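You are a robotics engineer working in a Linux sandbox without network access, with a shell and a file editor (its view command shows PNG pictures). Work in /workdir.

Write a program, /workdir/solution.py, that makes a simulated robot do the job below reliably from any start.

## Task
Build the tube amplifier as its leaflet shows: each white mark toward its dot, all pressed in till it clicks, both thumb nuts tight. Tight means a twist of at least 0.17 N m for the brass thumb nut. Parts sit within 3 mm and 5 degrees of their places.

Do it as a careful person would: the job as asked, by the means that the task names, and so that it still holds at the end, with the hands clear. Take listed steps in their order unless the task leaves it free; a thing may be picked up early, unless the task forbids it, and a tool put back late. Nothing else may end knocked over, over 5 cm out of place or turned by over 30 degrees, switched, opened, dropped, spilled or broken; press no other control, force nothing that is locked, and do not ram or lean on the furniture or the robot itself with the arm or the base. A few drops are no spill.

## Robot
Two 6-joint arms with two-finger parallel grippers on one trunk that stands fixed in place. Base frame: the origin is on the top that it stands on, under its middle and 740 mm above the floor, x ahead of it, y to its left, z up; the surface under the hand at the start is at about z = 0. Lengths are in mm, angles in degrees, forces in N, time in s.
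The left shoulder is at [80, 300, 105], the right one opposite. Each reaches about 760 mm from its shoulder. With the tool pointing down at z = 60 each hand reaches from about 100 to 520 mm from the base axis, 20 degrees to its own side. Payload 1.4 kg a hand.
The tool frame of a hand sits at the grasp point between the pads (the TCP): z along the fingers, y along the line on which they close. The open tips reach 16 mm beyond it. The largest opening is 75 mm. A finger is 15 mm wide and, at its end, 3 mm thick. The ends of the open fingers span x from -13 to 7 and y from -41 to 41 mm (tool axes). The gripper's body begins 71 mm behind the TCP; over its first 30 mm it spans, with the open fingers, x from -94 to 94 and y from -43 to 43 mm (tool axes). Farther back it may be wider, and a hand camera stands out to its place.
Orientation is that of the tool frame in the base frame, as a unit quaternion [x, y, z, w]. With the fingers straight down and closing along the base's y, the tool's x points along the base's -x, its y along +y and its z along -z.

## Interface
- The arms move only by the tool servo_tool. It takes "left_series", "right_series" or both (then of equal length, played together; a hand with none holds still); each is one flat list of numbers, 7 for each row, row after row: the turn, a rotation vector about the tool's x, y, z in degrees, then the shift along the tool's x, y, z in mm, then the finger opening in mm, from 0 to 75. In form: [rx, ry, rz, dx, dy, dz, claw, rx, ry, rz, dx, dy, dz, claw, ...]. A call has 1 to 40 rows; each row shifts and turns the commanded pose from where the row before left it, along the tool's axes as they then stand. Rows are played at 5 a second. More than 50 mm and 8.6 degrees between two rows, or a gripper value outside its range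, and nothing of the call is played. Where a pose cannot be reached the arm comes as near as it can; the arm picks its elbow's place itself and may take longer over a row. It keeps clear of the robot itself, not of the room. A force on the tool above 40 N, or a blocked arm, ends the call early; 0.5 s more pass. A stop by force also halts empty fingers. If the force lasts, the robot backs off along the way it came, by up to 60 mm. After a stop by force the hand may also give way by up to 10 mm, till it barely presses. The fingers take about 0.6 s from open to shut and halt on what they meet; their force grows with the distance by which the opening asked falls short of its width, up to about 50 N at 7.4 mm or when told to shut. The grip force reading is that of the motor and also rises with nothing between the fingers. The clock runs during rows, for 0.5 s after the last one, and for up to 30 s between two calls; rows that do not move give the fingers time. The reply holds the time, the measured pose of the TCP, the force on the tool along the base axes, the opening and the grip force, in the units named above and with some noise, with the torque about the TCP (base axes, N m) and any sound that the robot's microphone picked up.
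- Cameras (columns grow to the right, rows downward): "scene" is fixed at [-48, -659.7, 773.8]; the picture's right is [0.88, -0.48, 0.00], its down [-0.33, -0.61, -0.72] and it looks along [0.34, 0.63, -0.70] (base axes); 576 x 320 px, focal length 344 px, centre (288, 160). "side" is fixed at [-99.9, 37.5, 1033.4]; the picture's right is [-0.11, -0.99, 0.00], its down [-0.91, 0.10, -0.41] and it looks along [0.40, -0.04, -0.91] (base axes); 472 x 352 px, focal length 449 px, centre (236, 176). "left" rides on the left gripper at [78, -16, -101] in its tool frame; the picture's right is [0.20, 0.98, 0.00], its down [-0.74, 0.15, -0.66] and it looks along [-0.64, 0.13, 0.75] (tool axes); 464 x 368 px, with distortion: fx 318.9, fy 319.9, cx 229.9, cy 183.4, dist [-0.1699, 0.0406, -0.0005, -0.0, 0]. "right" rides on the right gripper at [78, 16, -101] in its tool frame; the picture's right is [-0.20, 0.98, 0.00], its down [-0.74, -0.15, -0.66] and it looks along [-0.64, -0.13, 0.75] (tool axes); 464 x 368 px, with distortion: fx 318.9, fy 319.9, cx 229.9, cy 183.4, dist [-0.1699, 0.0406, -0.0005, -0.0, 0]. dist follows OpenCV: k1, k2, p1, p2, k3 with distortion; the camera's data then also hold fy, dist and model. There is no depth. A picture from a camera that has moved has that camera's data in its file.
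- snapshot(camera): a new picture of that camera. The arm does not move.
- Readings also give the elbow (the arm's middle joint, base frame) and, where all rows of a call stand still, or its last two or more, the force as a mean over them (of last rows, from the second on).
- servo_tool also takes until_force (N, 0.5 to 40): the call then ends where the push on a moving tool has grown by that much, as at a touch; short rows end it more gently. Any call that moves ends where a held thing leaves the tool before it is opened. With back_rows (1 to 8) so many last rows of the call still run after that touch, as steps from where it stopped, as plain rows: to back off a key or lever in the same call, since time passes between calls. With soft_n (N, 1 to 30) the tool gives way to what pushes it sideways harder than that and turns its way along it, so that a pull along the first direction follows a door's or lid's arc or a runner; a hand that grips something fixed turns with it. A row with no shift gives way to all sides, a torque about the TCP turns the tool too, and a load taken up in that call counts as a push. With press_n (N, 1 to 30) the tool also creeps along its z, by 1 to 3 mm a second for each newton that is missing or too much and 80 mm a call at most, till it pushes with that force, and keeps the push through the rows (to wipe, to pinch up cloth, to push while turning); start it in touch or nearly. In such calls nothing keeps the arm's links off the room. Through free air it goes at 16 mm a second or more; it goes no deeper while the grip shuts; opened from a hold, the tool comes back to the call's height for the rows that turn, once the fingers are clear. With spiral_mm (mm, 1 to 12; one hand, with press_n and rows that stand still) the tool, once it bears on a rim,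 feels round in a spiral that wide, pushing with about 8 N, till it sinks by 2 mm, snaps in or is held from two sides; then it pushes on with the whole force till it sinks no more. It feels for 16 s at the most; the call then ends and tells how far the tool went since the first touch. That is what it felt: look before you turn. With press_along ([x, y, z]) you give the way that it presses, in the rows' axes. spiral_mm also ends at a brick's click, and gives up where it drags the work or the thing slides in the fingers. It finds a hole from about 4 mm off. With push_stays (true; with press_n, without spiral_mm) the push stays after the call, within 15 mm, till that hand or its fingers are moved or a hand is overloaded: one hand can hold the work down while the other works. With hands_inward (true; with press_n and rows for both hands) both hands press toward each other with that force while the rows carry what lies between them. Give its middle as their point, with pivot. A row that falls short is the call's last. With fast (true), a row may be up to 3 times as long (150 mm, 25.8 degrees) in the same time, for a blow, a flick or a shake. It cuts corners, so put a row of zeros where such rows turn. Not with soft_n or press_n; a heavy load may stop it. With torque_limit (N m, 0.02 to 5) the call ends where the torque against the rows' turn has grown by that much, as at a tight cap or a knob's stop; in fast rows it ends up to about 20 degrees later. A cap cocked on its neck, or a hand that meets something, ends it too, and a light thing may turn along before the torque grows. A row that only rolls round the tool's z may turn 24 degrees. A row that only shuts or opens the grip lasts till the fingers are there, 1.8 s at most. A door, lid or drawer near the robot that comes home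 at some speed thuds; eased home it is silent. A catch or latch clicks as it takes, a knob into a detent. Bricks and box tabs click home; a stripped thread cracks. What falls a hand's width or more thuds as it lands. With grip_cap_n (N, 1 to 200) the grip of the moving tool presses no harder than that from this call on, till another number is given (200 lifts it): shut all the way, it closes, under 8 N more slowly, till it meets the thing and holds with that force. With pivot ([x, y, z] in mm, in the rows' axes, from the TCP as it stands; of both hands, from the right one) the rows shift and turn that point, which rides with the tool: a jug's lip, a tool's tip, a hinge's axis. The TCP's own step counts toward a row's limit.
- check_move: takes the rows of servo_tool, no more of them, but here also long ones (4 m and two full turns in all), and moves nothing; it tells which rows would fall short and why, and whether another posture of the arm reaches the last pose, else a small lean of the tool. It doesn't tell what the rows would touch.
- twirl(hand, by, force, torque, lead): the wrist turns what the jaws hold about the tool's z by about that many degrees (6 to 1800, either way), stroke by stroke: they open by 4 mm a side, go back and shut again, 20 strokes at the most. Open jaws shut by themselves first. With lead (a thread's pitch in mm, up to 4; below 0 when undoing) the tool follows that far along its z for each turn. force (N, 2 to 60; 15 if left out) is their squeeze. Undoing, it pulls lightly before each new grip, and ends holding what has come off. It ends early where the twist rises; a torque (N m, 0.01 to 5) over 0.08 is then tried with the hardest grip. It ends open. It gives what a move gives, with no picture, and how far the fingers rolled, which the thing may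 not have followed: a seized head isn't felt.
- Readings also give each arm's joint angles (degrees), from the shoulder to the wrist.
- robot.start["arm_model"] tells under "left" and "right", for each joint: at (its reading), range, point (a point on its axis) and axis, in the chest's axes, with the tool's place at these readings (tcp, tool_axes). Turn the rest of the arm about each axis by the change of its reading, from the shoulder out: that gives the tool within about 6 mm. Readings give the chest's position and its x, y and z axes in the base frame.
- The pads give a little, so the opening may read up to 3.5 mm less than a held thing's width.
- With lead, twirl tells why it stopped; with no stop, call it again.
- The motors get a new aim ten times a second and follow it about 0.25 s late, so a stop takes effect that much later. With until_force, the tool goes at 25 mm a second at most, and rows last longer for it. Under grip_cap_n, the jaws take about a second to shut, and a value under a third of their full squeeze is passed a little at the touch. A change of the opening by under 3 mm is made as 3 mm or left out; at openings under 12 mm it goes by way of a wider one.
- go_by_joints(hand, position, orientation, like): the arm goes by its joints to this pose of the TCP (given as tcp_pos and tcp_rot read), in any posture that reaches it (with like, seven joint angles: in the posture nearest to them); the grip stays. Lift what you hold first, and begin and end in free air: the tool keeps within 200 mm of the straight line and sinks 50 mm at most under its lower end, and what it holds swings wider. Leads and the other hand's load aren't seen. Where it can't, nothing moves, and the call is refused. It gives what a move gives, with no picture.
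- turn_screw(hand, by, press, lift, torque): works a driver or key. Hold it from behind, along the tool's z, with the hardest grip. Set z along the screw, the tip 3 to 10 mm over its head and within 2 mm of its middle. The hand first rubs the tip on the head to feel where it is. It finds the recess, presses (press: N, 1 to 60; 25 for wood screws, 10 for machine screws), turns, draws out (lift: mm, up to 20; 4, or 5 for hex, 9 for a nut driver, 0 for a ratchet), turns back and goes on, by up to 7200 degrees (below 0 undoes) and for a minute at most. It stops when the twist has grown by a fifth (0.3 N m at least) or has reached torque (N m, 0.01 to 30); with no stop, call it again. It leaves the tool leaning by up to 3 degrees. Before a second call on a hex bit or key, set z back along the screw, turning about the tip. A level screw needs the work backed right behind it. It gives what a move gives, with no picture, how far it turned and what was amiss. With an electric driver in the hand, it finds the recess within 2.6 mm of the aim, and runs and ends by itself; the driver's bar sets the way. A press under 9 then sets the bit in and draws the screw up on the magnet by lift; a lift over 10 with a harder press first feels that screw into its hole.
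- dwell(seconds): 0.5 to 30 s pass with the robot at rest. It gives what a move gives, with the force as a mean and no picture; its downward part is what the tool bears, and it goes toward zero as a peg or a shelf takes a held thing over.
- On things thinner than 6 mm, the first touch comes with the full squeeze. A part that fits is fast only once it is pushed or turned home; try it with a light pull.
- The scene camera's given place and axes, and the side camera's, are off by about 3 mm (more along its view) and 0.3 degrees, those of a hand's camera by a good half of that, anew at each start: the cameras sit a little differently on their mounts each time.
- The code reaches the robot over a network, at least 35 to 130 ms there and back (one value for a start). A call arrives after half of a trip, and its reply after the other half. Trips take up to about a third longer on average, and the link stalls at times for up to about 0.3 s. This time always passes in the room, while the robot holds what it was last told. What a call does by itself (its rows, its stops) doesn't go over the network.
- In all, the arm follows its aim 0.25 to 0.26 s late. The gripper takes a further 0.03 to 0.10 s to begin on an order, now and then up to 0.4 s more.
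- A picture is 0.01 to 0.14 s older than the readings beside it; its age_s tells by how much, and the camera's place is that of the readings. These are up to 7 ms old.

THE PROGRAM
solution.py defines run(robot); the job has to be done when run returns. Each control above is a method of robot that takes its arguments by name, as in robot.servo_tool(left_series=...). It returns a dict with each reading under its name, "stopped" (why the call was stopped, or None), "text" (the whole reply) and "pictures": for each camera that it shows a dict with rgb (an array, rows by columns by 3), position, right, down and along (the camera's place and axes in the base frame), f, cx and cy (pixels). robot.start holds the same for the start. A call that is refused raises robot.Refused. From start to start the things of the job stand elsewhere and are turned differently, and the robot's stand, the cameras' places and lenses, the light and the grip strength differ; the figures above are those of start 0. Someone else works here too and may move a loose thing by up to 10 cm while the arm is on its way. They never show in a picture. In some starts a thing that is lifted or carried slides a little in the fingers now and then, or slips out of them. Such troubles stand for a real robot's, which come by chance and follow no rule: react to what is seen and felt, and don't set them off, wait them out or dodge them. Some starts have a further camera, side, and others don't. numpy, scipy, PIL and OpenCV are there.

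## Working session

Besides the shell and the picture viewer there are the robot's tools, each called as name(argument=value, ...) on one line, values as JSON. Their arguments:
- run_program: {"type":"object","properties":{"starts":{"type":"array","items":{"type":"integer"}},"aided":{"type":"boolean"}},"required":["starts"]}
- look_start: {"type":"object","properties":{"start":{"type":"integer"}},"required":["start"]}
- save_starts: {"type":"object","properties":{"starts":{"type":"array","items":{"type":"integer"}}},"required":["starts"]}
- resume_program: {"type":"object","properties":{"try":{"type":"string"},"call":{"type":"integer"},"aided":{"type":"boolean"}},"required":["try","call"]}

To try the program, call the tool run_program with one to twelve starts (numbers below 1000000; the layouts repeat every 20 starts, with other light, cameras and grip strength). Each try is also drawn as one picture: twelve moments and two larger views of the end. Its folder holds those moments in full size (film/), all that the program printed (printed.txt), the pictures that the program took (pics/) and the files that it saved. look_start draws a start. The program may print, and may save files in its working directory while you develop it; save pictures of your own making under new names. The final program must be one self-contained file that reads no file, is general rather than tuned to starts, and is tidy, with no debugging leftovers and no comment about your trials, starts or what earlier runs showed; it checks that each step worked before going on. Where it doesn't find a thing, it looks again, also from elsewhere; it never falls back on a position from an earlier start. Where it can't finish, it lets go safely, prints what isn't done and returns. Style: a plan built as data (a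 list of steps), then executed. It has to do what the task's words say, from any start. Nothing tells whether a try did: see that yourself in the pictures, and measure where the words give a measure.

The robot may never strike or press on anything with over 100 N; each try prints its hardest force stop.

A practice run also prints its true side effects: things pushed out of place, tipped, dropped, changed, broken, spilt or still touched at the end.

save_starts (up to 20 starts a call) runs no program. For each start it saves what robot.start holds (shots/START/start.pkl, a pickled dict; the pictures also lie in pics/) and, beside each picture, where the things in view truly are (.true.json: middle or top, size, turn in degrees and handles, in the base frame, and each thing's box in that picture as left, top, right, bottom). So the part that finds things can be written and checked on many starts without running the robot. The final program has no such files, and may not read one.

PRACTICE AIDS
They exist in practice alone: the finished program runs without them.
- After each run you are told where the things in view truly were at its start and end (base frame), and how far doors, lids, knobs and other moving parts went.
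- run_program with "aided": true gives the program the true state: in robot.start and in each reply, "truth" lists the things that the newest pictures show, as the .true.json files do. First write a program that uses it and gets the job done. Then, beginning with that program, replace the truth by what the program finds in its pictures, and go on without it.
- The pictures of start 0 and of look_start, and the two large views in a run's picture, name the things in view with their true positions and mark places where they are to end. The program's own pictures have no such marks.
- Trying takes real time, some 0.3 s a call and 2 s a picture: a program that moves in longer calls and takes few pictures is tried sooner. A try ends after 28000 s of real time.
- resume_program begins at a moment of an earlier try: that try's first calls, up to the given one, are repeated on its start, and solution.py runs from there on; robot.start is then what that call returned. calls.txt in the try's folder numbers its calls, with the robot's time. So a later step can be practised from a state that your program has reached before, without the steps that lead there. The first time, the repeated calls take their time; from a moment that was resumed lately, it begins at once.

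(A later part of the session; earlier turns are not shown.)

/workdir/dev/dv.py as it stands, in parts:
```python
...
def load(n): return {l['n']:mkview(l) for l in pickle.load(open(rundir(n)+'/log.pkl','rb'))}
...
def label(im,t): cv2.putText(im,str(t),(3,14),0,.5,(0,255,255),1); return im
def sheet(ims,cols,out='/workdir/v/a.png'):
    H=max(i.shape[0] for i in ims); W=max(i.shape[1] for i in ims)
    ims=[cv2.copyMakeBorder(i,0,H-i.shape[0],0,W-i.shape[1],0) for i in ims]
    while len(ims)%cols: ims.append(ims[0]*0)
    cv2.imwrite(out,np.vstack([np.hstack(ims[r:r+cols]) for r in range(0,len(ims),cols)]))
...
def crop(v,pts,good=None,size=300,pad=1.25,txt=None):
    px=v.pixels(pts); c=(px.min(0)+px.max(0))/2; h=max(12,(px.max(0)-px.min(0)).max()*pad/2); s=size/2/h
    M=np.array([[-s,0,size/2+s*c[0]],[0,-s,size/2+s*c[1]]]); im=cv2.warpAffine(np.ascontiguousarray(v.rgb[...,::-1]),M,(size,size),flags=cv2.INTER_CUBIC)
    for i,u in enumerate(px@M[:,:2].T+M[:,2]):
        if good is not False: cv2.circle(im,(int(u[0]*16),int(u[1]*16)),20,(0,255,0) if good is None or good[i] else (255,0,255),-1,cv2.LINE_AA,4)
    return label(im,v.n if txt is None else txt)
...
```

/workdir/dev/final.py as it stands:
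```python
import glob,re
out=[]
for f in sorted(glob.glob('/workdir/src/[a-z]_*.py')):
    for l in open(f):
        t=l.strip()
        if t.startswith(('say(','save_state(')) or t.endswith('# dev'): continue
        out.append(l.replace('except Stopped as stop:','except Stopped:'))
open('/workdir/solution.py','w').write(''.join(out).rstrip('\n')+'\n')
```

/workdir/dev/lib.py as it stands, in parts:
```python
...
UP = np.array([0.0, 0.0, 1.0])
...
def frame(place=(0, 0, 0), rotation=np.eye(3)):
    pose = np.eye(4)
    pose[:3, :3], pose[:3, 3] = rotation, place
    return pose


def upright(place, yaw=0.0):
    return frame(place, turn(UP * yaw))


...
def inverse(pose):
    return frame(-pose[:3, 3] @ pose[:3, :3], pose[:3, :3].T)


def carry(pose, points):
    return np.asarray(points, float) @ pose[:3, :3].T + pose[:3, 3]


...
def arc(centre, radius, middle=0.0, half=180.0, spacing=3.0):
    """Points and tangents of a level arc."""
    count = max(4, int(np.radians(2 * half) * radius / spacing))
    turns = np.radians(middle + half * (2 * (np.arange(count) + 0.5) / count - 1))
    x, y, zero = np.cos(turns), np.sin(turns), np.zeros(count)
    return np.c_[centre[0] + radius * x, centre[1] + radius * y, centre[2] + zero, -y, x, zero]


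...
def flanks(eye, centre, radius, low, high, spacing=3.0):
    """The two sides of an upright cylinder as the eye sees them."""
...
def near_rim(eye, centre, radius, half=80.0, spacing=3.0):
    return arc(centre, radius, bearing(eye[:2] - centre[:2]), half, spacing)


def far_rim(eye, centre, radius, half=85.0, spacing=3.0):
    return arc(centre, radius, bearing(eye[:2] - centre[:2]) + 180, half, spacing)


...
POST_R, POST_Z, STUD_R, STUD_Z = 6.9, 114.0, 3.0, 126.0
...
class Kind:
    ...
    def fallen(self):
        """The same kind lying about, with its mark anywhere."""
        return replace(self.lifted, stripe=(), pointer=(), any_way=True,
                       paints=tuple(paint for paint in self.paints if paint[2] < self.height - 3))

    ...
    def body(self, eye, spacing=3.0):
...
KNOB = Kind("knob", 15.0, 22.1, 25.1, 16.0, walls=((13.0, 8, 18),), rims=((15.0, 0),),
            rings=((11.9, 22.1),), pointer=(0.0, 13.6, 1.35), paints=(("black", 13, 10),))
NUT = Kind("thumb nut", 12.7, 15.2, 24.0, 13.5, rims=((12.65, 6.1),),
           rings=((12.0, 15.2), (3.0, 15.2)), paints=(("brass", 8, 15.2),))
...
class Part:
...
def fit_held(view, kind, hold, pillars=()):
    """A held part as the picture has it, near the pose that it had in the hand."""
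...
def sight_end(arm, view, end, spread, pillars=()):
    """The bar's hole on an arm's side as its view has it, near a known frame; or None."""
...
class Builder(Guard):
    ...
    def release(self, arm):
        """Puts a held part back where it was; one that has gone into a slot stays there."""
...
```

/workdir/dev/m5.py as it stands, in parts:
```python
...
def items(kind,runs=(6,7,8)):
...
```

```bash
cd /workdir; cat > dev/t_nut.py <<'E'
from dv import *
class A: pass
def nutviews(run,st):
    V=load((run,st)); out=[]
    for n,v in V.items():
        if 'start_nut' in v.notes['where'].split('<')[0]:
            a=A(); a.side=1 if v.hand=='left' else -1; a.name=v.hand
            C=v.notes['chassis']; post=C@upright((0,125*a.side,POST_Z)); hold=v.notes['hold']
            nut=fit_held(v,NUT.fallen,hold); end=sight_end(a,v,post,[3,3,1,.3,.3,.5],[Part(NUT,nut.pose).pillar])
            out.append((v,a,nut,end if end is not None else post))
    return out
def stud_shape(eye):
    return np.vstack([flanks(eye,np.zeros(2),2.9,-6,-1.5,1.0),far_rim(eye,np.zeros(3),2.1,80,.8),near_rim(eye,UP*-1,2.95,70,.8),near_rim(eye,np.zeros(3),2.1,70,.8)])
E
./p <<'E'
from t_nut import *
ims=[]
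for st,ns in ((103,(118,131)),(244,(120,130)),(243,(131,143)),(118,(120,131))):
    R=nutviews(48,st)
    for n in ns:
        v,a,nut,end=min(R,key=lambda r:abs(r[0].n-n))
        s=end@frame(UP*12); p1=carry(s,stud_shape(carry(inverse(s),v.eye))[:,:3]); p2=carry(nut.pose,NUT.fallen.body(carry(inverse(nut.pose),v.eye))[:,:3]); p3=carry(end,arc(UP*5,3.8,spacing=1.5)[:,:3])
        ims.append(crop(v,np.vstack([p1,p2,p3]),size=380,pad=1.2,txt='%d:%d'%(st,v.n)))
sheet(ims,4)
E
```

```text
(no output)
```

View /workdir/v/a.png

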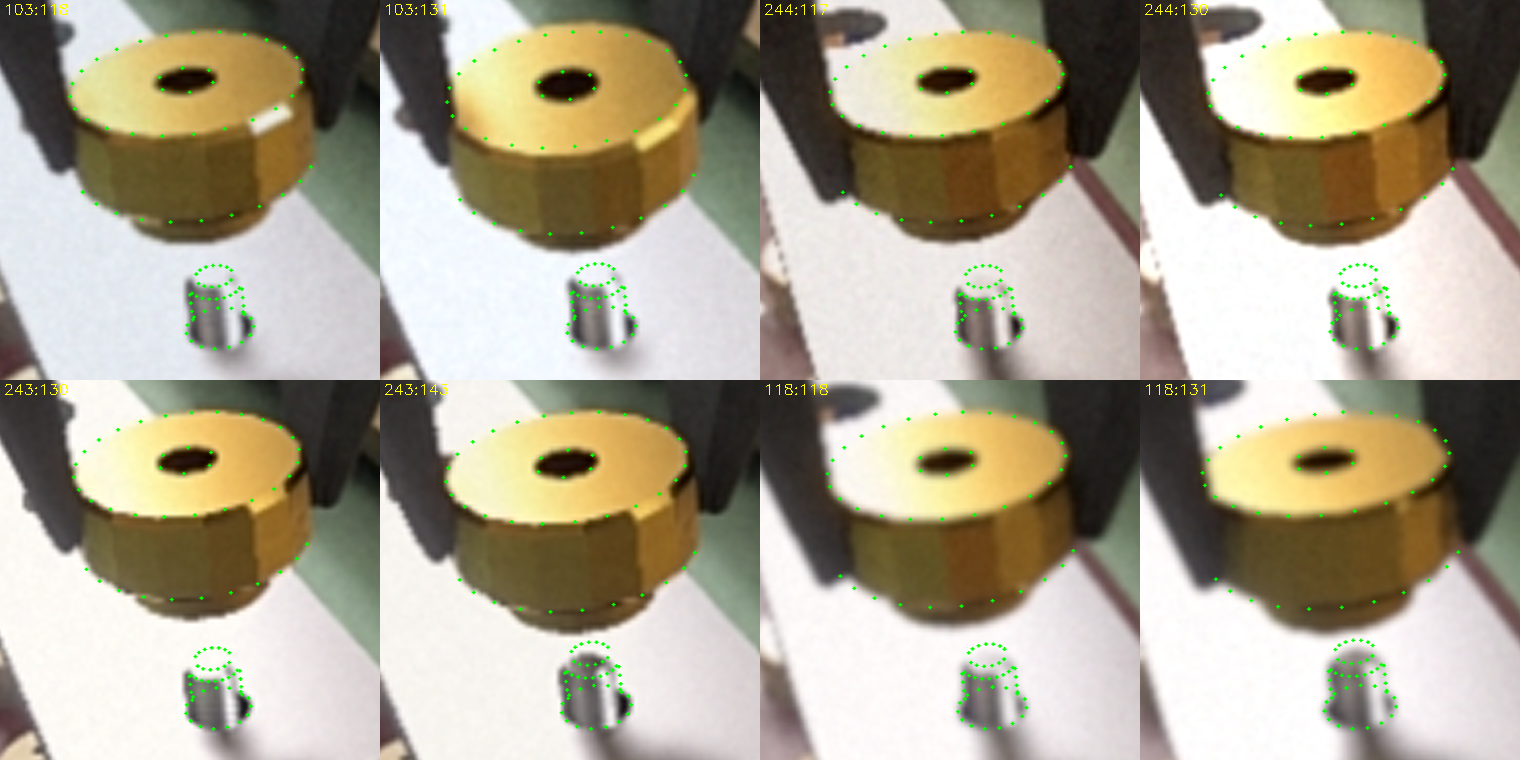

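```bash
cd /workdir
grep -E "TROUBLE|NOTE|stock" runs/048_start243/out.txt | cut -c1-200 | sed -n '11,15p;21,34p'; ./p <<'E'
V=load((48,243)); ns=[n for n,v in V.items() if 'looks' in v.notes['where'] and n>262][:12]
sheet([label(cv2.resize(big(V[n],1),None,fx=.75,fy=.75),n) for n in ns],4)
E
```

```text
[111] TROUBLE fit the right thumb nut stopped in row 4 (right hand): the held thing left the tool; the commanded pose is now the measured one
[117]   stock thumb nut [([270.0, -266.0, 17.0], 0, 0.74), ([383.0, -151.0, 82.0], 87, -0.13), ([279.0, -111.0, 83.0], 80, -0.18), ([354.0, -233.0, 22.0], 89, -0.23)]
[117] NOTE gathered thumb nut [ 280.3 -249.6   82.9] 0 [ 269.8 -266.4    9.5]
[197] TROUBLE fit the right thumb nut right hand out of reach, approached as far as the arm can: row 1 (row 1: joint 4 at its end (1 is at the shoulder); short by 4.0 mm and 1.0 degrees)
[200] TROUBLE fit the right thumb nut right hand out of reach, approached as far as the arm can: row 2 (row 2: joint 4 at its end (1 is at the shoulder); short by 4.0 mm and 0.0 degrees)
[274] NOTE fallen thumb nut 3 [([279.0, -205.0, 81.0], -89, 105, 0.56), ([279.0, -205.0, 81.0], -89, 105, 0.0), ([279.0, -205.0, 81.0], 91, 75, 0.0)]
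[280] NOTE fallen thumb nut 3 [([376.0, -242.0, 37.0], 90, 88, 0.2), ([378.0, -245.0, 37.0], 87, 83, 0.0), ([376.0, -242.0, 37.0], -90, 92, 0.0)]
[282]   stock thumb nut [([279.0, -205.0, 81.0], 105, 0.41), ([377.0, -241.0, 37.0], 87, 0.19)]
[288] NOTE fallen thumb nut 3 [([279.0, -205.0, 81.0], -89, 105, 0.41), ([279.0, -210.0, 83.0], -91, 113, 0.25), ([277.0, -205.0, 80.0], 90, 66, -0.29)]
[294] NOTE fallen thumb nut 3 [([377.0, -241.0, 37.0], 91, 87, 0.19), ([377.0, -241.0, 37.0], 91, 87, 0.0), ([377.0, -241.0, 37.0], -89, 93, 0.0)]
[296]   stock thumb nut [([279.0, -205.0, 81.0], 105, 0.41), ([377.0, -241.0, 37.0], 87, 0.19), ([154.0, -431.0, 13.0], 84, -0.01), ([153.0, -394.0, 12.0], 84, -0.13)]
[302] NOTE fallen thumb nut 3 [([279.0, -205.0, 81.0], -89, 105, 0.41), ([279.0, -205.0, 81.0], -89, 105, 0.0), ([279.0, -205.0, 81.0], 91, 75, 0.0)]
[308] NOTE fallen thumb nut 3 [([377.0, -241.0, 37.0], 91, 87, 0.19), ([377.0, -241.0, 37.0], 91, 87, 0.0), ([377.0, -241.0, 37.0], -89, 93, 0.0)]
[314] NOTE fallen thumb nut 3 [([154.0, -431.0, 13.0], 1, 84, -0.01), ([151.0, -428.0, 11.0], 1, 80, 0.81), ([158.0, -428.0, 13.0], -179, 106, 0.67)]
[314] NOTE gathered thumb nut [ 197.9 -238.7   94. ] 0 [ 143.7 -428.4    9.9]
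[320] NOTE fallen thumb nut 3 [([151.0, -428.0, 11.0], 1, 80, 0.81), ([152.0, -426.0, 11.0], 1, 74, 0.86), ([158.0, -427.0, 13.0], -179, 108, 0.51)]
[324] TROUBLE fit the left thumb nut the thumb nut is not where it was
[332]   stock thumb nut [([187.0, -467.0, 9.0], 108, 0.3), ([208.0, -466.0, 12.0], 107, 0.18), ([147.0, -378.0, 13.0], 80, 0.13), ([226.0, -526.0, 17.0], 0, 0.22)]
[338] NOTE fallen thumb nut 3 [([187.0, -467.0, 9.0], 90, 108, 0.3), ([187.0, -467.0, 9.0], 90, 108, 0.0), ([186.0, -467.0, 9.0], -87, 71, 0.0)]
```

View /workdir/v/a.png

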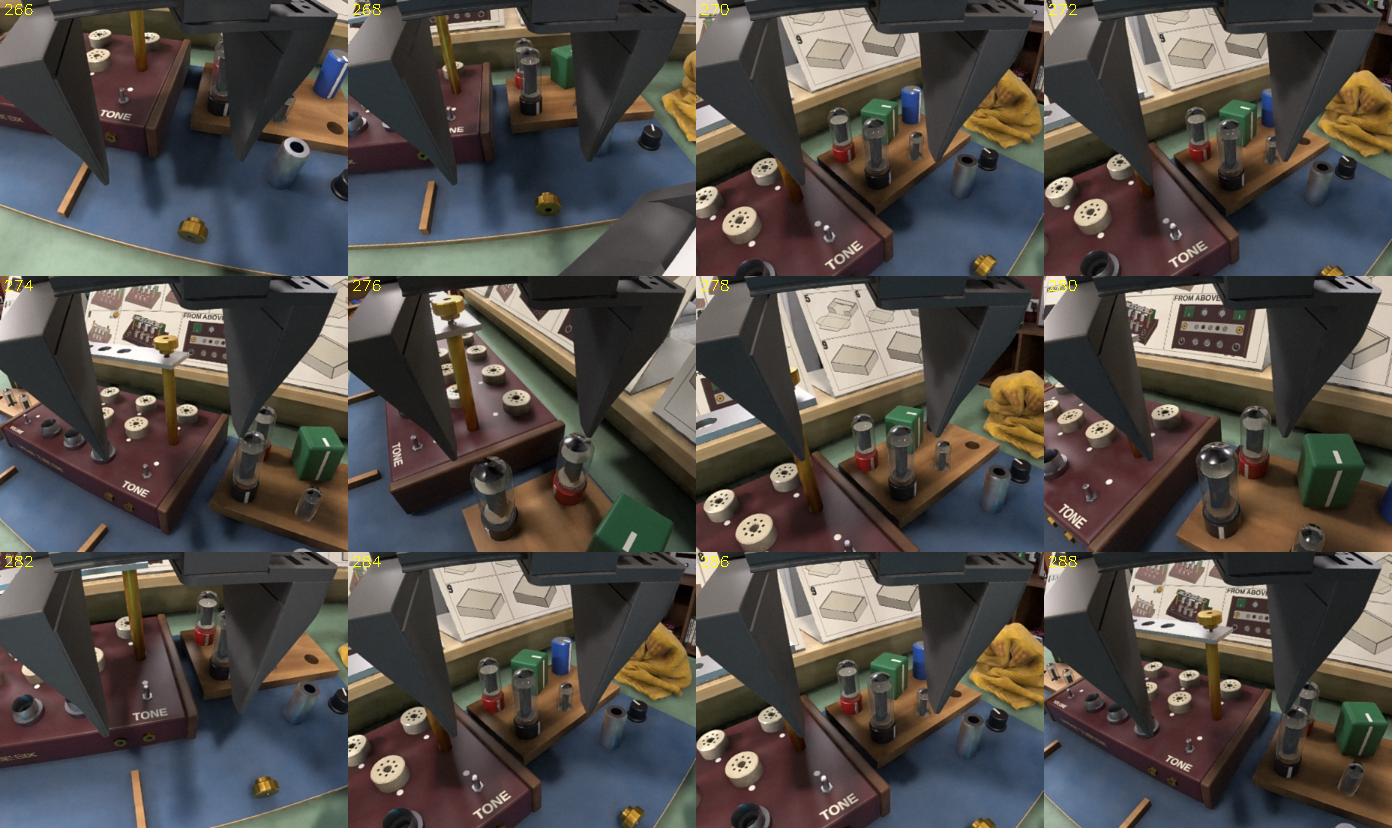

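```bash
cd /workdir; ls; ls src dev | head -100; wc -l src/*; cat build.sh
```

```text
__pycache__
a.png
build.sh
dev
mont.py
p
pics
runs
shots
solution.py
src
start0
up.py
v
dev:
__pycache__
ba1.pkl
ba1.py
ba2.py
ba3.pkl
ba3.py
ba4.py
ba5.py
cam.py
dv.py
edge0.py
ex.py
fall.py
feas.py
feas2.py
final.py
final_0110.py
g1.py
hooks.py
k1.py
k2.py
kin.py
lib.py
m1.py
m2.py
m3.py
m4.py
m5.py
n1.py
plan1.py
resume.txt
slots.py
src_before_lying
src_before_robust
src_before_standup
src_ctx_0030
src_ctx_1912
src_ctx_2240
src_v1
st.py
sub.py
t1.py
t2.py
t3.py
t4.py
t_fall.py
t_find.py
t_nut.py
t_stock.py
t_up.py
t_up2.py
x0.py
x1.py
x2.py
x3.py
x4.py
x5.py
x6.py
x_lie.py
x_nut.py
x_stand.py
y1.py
y2.py
y3.py
y4.py
y5.py
y6.py
y7.py

src:
a_base.py
b_arm.py
c_view.py
d_chassis.py
e_parts.py
e_search.py
f_space.py
g_bench.py
h_hands.py
i_guard.py
j_nuts.py
z_run.py
   125 src/a_base.py
   255 src/b_arm.py
   248 src/c_view.py
   110 src/d_chassis.py
   236 src/e_parts.py
   241 src/e_search.py
   115 src/f_space.py
   290 src/g_bench.py
   580 src/h_hands.py
   214 src/i_guard.py
   189 src/j_nuts.py
    66 src/z_run.py
  2669 total
#!/bin/bash
# build.sh [files after src/[a-y]*.py]; "final" = no hooks
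cd /workdir
if [ "$1" = final ]; then python3 dev/final.py; else cat src/[a-y]_*.py "${@:-src/z_run.py}" dev/hooks.py > solution.py; fi
cat src/[a-y]_*.py > dev/lib.py; python3 -m py_compile solution.py
```

```bash
cd /workdir; cat src/j_nuts.py; cat src/i_guard.py
```

```text
# ---------------------------------------------------------------- the thumb nuts

# The twists in N m at which a stroke ends, and to which a nut is then wound: 0.17 and a margin.
SNUG, TIGHT = 0.26, 0.31


def sweep(arm, hand):
    """The longest run of yaws, clockwise, for which an arm reaches the pose hand(yaw)."""
    runs = itertools.groupby(range(150, -151, -5), lambda yaw: arm.chain.reaches(hand(yaw), 3.0))
    return max((list(run) for reached, run in runs if reached), key=len, default=[])


def turning_lean(arm, nut):
    """The least lean with which a hand can swing well round a nut at this pose."""
    def room(lean):
        return min(21, len(sweep(arm, lambda yaw: nut @ grasp_of(NUT, yaw, lean))))

    return max(range(28, 45, 4), key=room)


def swing(arm, hand, yaws, **options):
    """Swings the hand round the nut, keeping what its aim is off the first pose."""
    off = gap(arm.as_read(hand(yaws[0])), arm.aim)
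    steps = np.linspace(yaws[0], yaws[-1], int(abs(yaws[0] - yaws[-1]) / 8.2) + 2)
    arm.play([nudged(arm.as_read(hand(yaw)), off) for yaw in steps[1:]], **options)


def wind(arm, hand, yaws, twist):
    """Turns the gripped nut slowly till it resists with this twist. Tells whether it did."""
    twists = [0.0]
    for yaw in np.arange(yaws[0], yaws[-1], -2.5):
        swing(arm, hand, [yaw, yaw - 2.5], rest=3)
        twists.append(arm.read("wrist_torque")[2])
        if np.mean(twists[-2:]) >= twist or len(twists) > 24 and max(twists) < 0.6 * twist:
            break
    say('  wound', round(twist, 2), np.array(twists) * 100)
    return np.mean(twists[-2:]) >= twist


class Builder(Guard):
    """Screws the thumb nuts on, and gets out of trouble.

    The wrist can't stand over a post, so it swings round it.
    """

    def start_nut(self, arm, slot):
        """Sets the held nut on its stud and turns it, till a light pull finds it caught."""
        def hand(yaw, rise):
            spin = yaw - yaw_of(inverse(arm.hold))
            return post @ upright((x, y, BAR.height + rise), spin) @ inverse(arm.hold)

        post, x, y = self.on_chassis(*slot.place, POST_Z), 0, 0
        yaws = sweep(arm, lambda yaw: hand(yaw, 16))
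        if len(yaws) < 8:
            raise Trouble("the %s hand has no room to turn the nut" % arm.name)
        self.travel(arm, hand(yaws[3], 25))
        for x, y, _ in TRIES:
            for rise in (16, 10):
                view = arm.look()
                self.sight_held(arm, view)
                end = sight_end(arm, view, post, [3, 3, 1, 0.3, 0.3, 0.5],
                                [Part(NUT, view.tool @ arm.hold).pillar])
                post = post if end is None else upright(end[:3, 3], yaw_of(post))
                arm.move(hand(yaws[0], rise), step=6)
                arm.settle(hand(yaws[0], rise), 1.0, 3)
            self.lower(arm, hand(yaws[0], 0) @ arm.hold, 5.0)
            swing(arm, lambda yaw: hand(yaw, 6), yaws)
            if not arm.gives():
                arm.nudge(UP * -9, step=4)
                return
            arm.move(hand(yaws[-1], 16), step=4)
            swing(arm, lambda yaw: hand(yaw, 16), yaws[::-1])
        raise Trouble("the %s does not catch" % slot)

    def tighten(self, arm, nut, slot):
        """Turns a nut that has caught, stroke by stroke, till it is down and tight."""
        def hand(yaw):
            grasp = grasp_of(NUT, yaw, lean) @ frame((0, -arm.middle, 0))
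            return upright(nut.place, yaw_of(self.chassis)) @ grasp

        lean = turning_lean(arm, upright(nut.place, yaw_of(self.chassis)))
        yaws, frictions, snug = sweep(arm, hand), [0.05], False
        if len(yaws) < 8:
            raise Trouble("the %s hand has no room to turn the nut" % arm.name)
        if np.linalg.norm(gap(arm.pose, hand(yaws[0]))[:3]) > 22:
            arm.claw = NUT.width + 16
            self.travel(arm, shifted(hand(yaws[len(yaws) // 2]), UP * 22))
            self.sight_part(arm.look(), nut, 8)
        for count in range(int(4000 / (yaws[0] - yaws[-1])) + 10):
            arm.fingers(NUT.width + 16, 2)
            now = yaw_of(arm.pose) - yaw_of(self.chassis)
            back = np.linspace(now, yaws[0], int(abs(now - yaws[0]) / 7.5) + 2)
            arm.move(*map(hand, back), swing=8.3, rest=1)
            if count % 3 == 0 or snug:
                self.sight_part(arm.look(), nut, 5)
                say('  nut', count, gap(self.on_chassis(*slot.place, slot.seat), nut.pose)[:3], nut_truth(nut.place))
            arm.settle(hand(yaws[0]), 2.0, 2)
            arm.fingers(0, 3)
            if abs(arm.opening - NUT.width) > 3:
                if not self.sight_part(arm.look(), nut, 8):
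                    self.miss(nut)
                raise Trouble("the fingers missed the %s" % slot)
            if snug:
                if wind(arm, hand, yaws, TIGHT + max(0.0, np.median(frictions))):
                    return
                snug = False
                continue
            try:
                swing(arm, hand, yaws, torque_limit=SNUG)
                frictions.append(arm.read("wrist_torque")[2])
            except Stopped:
                snug = True
                say('  stop', count, yaws[0] - yaw_of(arm.pose) + yaw_of(self.chassis))
        raise Trouble("the %s does not get tight" % slot)

    def fit_nut(self, slot):
        """Screws a nut on, and looks whether it has come down on the bar."""
        home = self.on_chassis(*slot.place, slot.seat)
        arm = self.arm_at(home[:3, 3])
        if not self.part_in(slot):
            nut = self.fetch(slot, 20, turning_lean(arm, shifted(home, UP * 16))).part
            self.start_nut(arm, slot)
            nut.pose, nut.fitted = upright((arm.pose @ arm.hold)[:3, 3]), True
            arm.part = arm.hold = None
            save_state(self, 'caught')
        nut = self.part_in(slot)
        self.tighten(arm, nut, slot)
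        arm.fingers(NUT.width + 16, 2)
        self.draw_back(arm, 25)
        view, post = arm.look(), self.on_chassis(*slot.place, POST_Z)
        self.sight_part(view, nut, 5)
        end = sight_end(arm, view, post, [3, 3, 1, 0.3, 0.3, 0.5], [nut.pillar])
        say('RESULT', slot, gap(home, nut.pose)[:3], gap(post if end is None else end, nut.pose)[:3] - UP * 5, nut_truth(nut.place))
        if gap(post if end is None else end, nut.pose)[2] > BAR.height + 3.5:
            raise Trouble("the %s has not come down on the bar" % slot)

    def release(self, arm):
        """Puts a held part back where it was; one that has gone into a slot stays there."""
        part, pose = arm.part, arm.pose @ arm.hold
        for slot in self.slots:
            home = self.on_chassis(*slot.place, slot.seat)
            miss = gap(home, pose)
            depth = slot.rim + slot.over + 10 - miss[2]
            if slot.kind is not part.kind or np.linalg.norm(miss[:2]) > 6 or depth < 0:
                continue
            if part.kind is NUT and not arm.gives():
                arm.nudge(UP * -9, step=4)
                home = arm.pose @ arm.hold
            elif part.kind is NUT or miss[2] > slot.rim - 4:
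                self.draw_back(arm, depth)
                break
            part.fitted = True
            return self.let_go(arm, home)
        return self.set_down(arm, part.pose)

    def recover(self):
        """Empties the hands and takes them up into free air."""
        self.shunned += [self.attempted] + [arm.pose for arm in self.arms.values()]
        for arm in self.arms.values():
            part = arm.part
            if part and abs(arm.opening - part.kind.width) > 3:
                pose, arm.part, arm.hold = arm.pose @ arm.hold, None, None
                if part in self.standing() and not part.fitted:
                    part.pose = pose
                    self.miss(part)
        for arm in self.arms.values():
            if not arm.part and clearance(carry(arm.pose, hand_and_load(arm)), self.blocks()) < 15:
                arm.fingers(max(arm.opening + 12, arm.claw))
                self.draw_back(arm, 35)
        holding = [arm for arm in self.arms.values() if arm.part]
        if holding and holding[0].part.kind is BAR and holding[0].part.fitted:
            self.leave_bar(holding)
        elif holding and holding[0].part.kind is BAR:
            self.put_bar_back(holding[0].part, holding)
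        elif holding:
            self.release(holding[0])

    def look_again(self):
        """Brings up to date what has turned out not to be where it was."""
        if self.doubted:
            self.follow_chassis()
            self.doubted = False
        self.gather()

    def withdraw(self):
        for arm in self.arms.values():
            self.park(arm)


# ---------------------------------------------------------------- the guard bar

def stud_outline(eye):
    """The edges of a post, from the top of its stud."""
    axis, shoulder = np.zeros(2), POST_Z - STUD_Z
    return np.vstack([flanks(eye, axis, POST_R, -45, shoulder - 2, 2.0),
                      near_rim(eye, UP * shoulder, POST_R, 130, 1.5),
                      flanks(eye, axis, STUD_R - 0.1, shoulder + 1, -2, 1.2),
                      far_rim(eye, np.zeros(3), STUD_R - 0.9, 80, 0.8)])


def end_outline(eye, side):
    """The edges of one end of the bar, from the hole at that end."""
    hole, half = POSTS[0][1], BAR.radius
    shape, tip = BAR.body(eye, 2.0), side * (BAR.length - hole)
    shapes = [shape[shape[:, 1] * side > 20] - [0, side * hole, 0, 0, 0, 0]]
    if (eye[1] - tip) * side > 10:
        shapes.append(stroke((-half, tip, 0.2), (half, tip, 0.2), 2.0))
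    if eye[0] < -half - 10:
        shapes.append(stroke((-half, tip, 0.2), (-half, -side * 60, 0.2), 5.0))
    return np.vstack(shapes)


def end_of(arm):
    """The frame of the bar's hole on an arm's side, and of the post for it."""
    return frame((0, arm.side * POSTS[0][1], 0))


def sight_end(arm, view, end, spread, pillars=()):
    """The bar's hole on an arm's side as its view has it, near a known frame; or None."""
    fit = max((fit_outline(view, end @ frame((x, y, 0)), lambda eye: end_outline(eye, arm.side),
                           spread, (12, 8, 5, 3, 2), pillars, prior=end)
               for x, y in ((0, 0), (4, 4), (4, -4), (-4, 4), (-4, -4))), key=lambda fit: fit.count)
    say('  end', arm.name, view.n, fit.count, round(fit.support, 2), gap(end, fit.pose))
    return fit.pose if fit.support > 0.55 and fit.count > 30 else None


def sight_stud(view, post, pillars):
    """A post's pose at its shoulder as a view has it, near a known one; or None."""
    stud = post @ frame(UP * (STUD_Z - POST_Z))
    fit = max((fit_outline(view, shifted(stud, aside * view.pose[:3, 0]), stud_outline,
                           [2, 2, 0.7, 0.2, 0.2, 0.1], (8, 5, 3, 2), pillars, prior=stud)
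               for aside in (0, 2.5, -2.5, 5, -5)), key=lambda fit: fit.count)
    say('  post', view.hand, view.n, fit.count, round(fit.support, 2), gap(stud, fit.pose))
    return fit.pose @ frame(UP * (POST_Z - STUD_Z)) if fit.support > 0.6 else None


class Guard(Fitter):
    """Lays the guard bar on its posts, with a hand at each end."""

    def together(self, goals, step=12.0):
        """Takes hands to true poses at once."""
        moves = {arm: (arm.aim, arm.as_read(goal)) for arm, goal in goals.items()}
        count = max(len(between(*move, step, 4.0)) for move in moves.values())
        shares = np.arange(1, count + 1) / count
        self.link.play({arm: [nudged(start, gap(start, end) * share) for share in shares]
                        for arm, (start, end) in moves.items()}, 1)

    def nudge_bar(self, steps, rest=0):
        """Commands the bar through steps about its middle, each from where it is now."""
        middle = frame(np.mean([(arm.pose @ arm.hold)[:3, 3] for arm in self.arms.values()], 0))
        self.link.play({arm: [nudged(middle, step) @ inverse(middle) @ arm.aim for step in steps]
                        for arm in self.arms.values()}, rest)

    def bar_misses(self, homes):
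        """How far each hole lies from its home."""
        return np.array([gap(home, arm.pose @ arm.hold @ end_of(arm))
                         for arm, home in homes.items()])

    def bar_step(self, misses):
        """The step about the bar's middle that makes up for the misses of its two holes."""
        along, (left, right) = self.chassis[:3, 1], misses[:, :3]
        swing = np.degrees(np.cross(along, left - right) / (2 * POSTS[0][1]))
        return -np.r_[(left + right) / 2, swing + along * (misses[:, 3:].mean(0) @ along)]

    def bar_grasp(self, arm, bar):
        """A hand's pose in the frame of the bar's hole, with which it also gets to the post."""
        end, post = bar.pose @ end_of(arm), self.on_chassis(0, 0, POST_Z) @ end_of(arm)
        lift = 8.5 if bar.place[2] < BAR.stands - 6 else 0.0
        for inward, lean in itertools.product((47, 35, 60), (30, 34, 26, 38, 22)):
            grasp = frame((0, -inward * arm.side, lift)) @ grasp_of(BAR, -90 * arm.side, lean)
            if all(arm.chain.reaches(shifted(pose, UP * rise) @ grasp, 1.5)
                   for pose, rise in ((end, 0), (end, 40), (post, 19))):
                return grasp
        raise Trouble("the %s hand can't take the guard bar" % arm.name)

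    def pick_bar(self, bar):
        if abs(wrap(yaw_of(bar.pose) - yaw_of(self.chassis))) > 90:
            bar.pose = bar.pose @ upright((0, 0, 0), 180)
        ends = {arm: bar.pose @ end_of(arm) for arm in self.arms.values()}
        grasps = {arm: self.bar_grasp(arm, bar) @ frame((0, -arm.middle, 0)) for arm in ends}

        def over(arm, rise):
            return upright(ends[arm][:3, 3] + UP * rise, yaw_of(ends[arm])) @ grasps[arm]

        for arm in ends:
            arm.claw = 62.0
            self.travel(arm, over(arm, 40))
        for rise in (18, 0):
            for arm in ends:
                ends[arm] = sight_end(arm, arm.look(), ends[arm], [3, 3, 3, 1.2, 1.2, 1.2])
                if ends[arm] is None:
                    self.miss(bar)
                    raise Trouble("the guard bar is not where it was")
            self.together({arm: over(arm, rise) for arm in ends}, 8.0)
        for arm in ends:
            arm.settle(over(arm, 0), 1.0, 3)
        self.grip_bar(ends, 0.0)
        if any(abs(arm.opening - BAR.width) > 3 for arm in ends):
            raise Trouble("the fingers missed the guard bar")
        for arm, end in ends.items():
            arm.part, arm.hold = bar, inverse(arm.pose) @ end @ inverse(end_of(arm))
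        self.nudge_bar([np.r_[0, 0, rise, 0, 0, 0] for rise in range(5, 41, 5)])
        self.sight_bar()

    def grip_bar(self, arms, opening):
        for arm in arms:
            arm.claw = opening
        self.link.play({arm: [] for arm in arms}, 4)

    def sight_bar(self):
        """Brings the bar's pose in both hands up to date, and gives their views."""
        views = {}
        for arm in self.arms.values():
            view = views[arm] = arm.look()
            end = sight_end(arm, view, view.tool @ arm.hold @ end_of(arm), [2, 2, 2, 0.8, 0.8, 0.8])
            if end is None or abs(arm.opening - BAR.width) > 3:
                raise Trouble("the guard bar is not as it was in the %s hand" % arm.name)
            arm.hold = inverse(view.tool) @ end @ inverse(end_of(arm))
        return views

    def sight_posts(self, homes):
        """Brings up to date where the bar's holes belong."""
        for arm, view in self.sight_bar().items():
            x, y, z = (view.tool @ arm.hold @ end_of(arm))[:3, 3]
            post = sight_stud(view, homes[arm], [(x, y, BAR.radius - 1, z, z + BAR.height)])
            homes[arm] = homes[arm] if post is None else post

    def bar_to(self, homes, offset, step=12.0):
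        self.together({arm: home @ frame(offset) @ inverse(arm.hold @ end_of(arm))
                       for arm, home in homes.items()}, step)

    def settle_bar(self, homes, rise, within=0.7, tries=4):
        for _ in range(tries):
            misses = self.bar_misses(homes) - [0, 0, rise, 0, 0, 0]
            say('  misses', misses.ravel())
            if np.abs(misses[:, :3]).max() < within:
                break
            self.nudge_bar([0.7 * self.bar_step(misses)])

    def lower_bar(self, homes):
        """Lets the bar down in small steps, its holes over their homes. Tells if it got there."""
        for asked in np.arange(13, -4, -2.0):
            misses = self.bar_misses(homes)
            if misses[:, 2].max() > asked + 8:
                break
            self.nudge_bar([self.bar_step(misses * [0.6, 0.6, 0, 0, 0, 0] + [0, 0, 2, 0, 0, 0])])
            say('  down', asked, self.bar_misses(homes).ravel(), *[arm.read('contact_force') for arm in homes])
        self.sight_bar()
        return self.bar_misses(homes)[:, 2].max() < 3

    def leave_bar(self, arms):
        self.grip_bar(arms, 60.0)
        for arm in arms:
            arm.part = arm.hold = None
        self.together({arm: shifted(arm.pose, UP * 25) for arm in arms}, 8.0)

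    def put_bar_back(self, bar, arms):
        """Lays the bar where it was taken from, with the hands that still hold it."""
        x, _, z = self.from_chassis((arms[0].pose @ arms[0].hold)[:3, 3])
        homes = {arm: bar.pose @ end_of(arm) for arm in arms}
        if x > -110 and z > 40:
            for ahead in (x, -100):
                self.bar_to({arm: self.on_chassis(0, 0, POST_Z) @ end_of(arm) for arm in arms},
                            (ahead, 0, 22), 8.0)
            self.bar_to(homes, (0, 0, 124))
        for rise, step in ((15, 10.0), (-1, 3.0)):
            self.bar_to(homes, (0, 0, rise), step)
        self.leave_bar(arms)

    def lay_bar(self, bar):
        self.pick_bar(bar)
        save_state(self, 'bar picked')
        homes = {arm: self.on_chassis(0, 0, POST_Z) @ end_of(arm) for arm in self.arms.values()}
        self.nudge_bar([np.r_[0, 0, rise, 0, 0, 0] for rise in range(12, 85, 12)])
        self.bar_to(homes, (-100, 0, 24))
        self.sight_bar()
        self.bar_to(homes, (-37, 0, 19))
        self.sight_posts(homes)
        self.bar_to(homes, (0, 0, 19), 6.0)
        for x, y in ((0, 0), (0, 0), (0, 1.5), (0, -1.5), (1.5, 0), (-1.5, 0), (0, 3), (0, -3)):
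            self.sight_posts(homes)
            targets = {arm: home @ frame((x, y, 0)) for arm, home in homes.items()}
            self.settle_bar(targets, 15)
            if self.lower_bar(targets):
                bar.pose, bar.fitted = self.on_chassis(0, 0, POST_Z), True
                self.leave_bar(list(homes))
                return
            back_up = self.bar_step(self.bar_misses(homes) - [0, 0, 20, 0, 0, 0])
            self.nudge_bar([back_up * share for share in (0.25, 0.5, 0.75, 1.0)], 1)
        raise Trouble("the guard bar does not go on its posts")

    def fit_bar(self, slot):
        """Lays the bar on its posts, and looks whether both its ends lie there."""
        if not self.part_in(slot):
            self.lay_bar(self.parts_for(slot)[0])
        for arm in self.arms.values():
            post = self.on_chassis(0, 0, POST_Z) @ end_of(arm)
            views = itertools.chain([arm.look()], self.looks(arm, [post[:3, 3]]))
            ends = (sight_end(arm, view, post, [3, 3, 3, 0.8, 0.8, 0.8]) for view in views)
            if not any(end is not None and abs(gap(post, end)[2]) < 6 for end in ends):
                raise Trouble("the guard bar does not lie on its %s post" % arm.name)
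```

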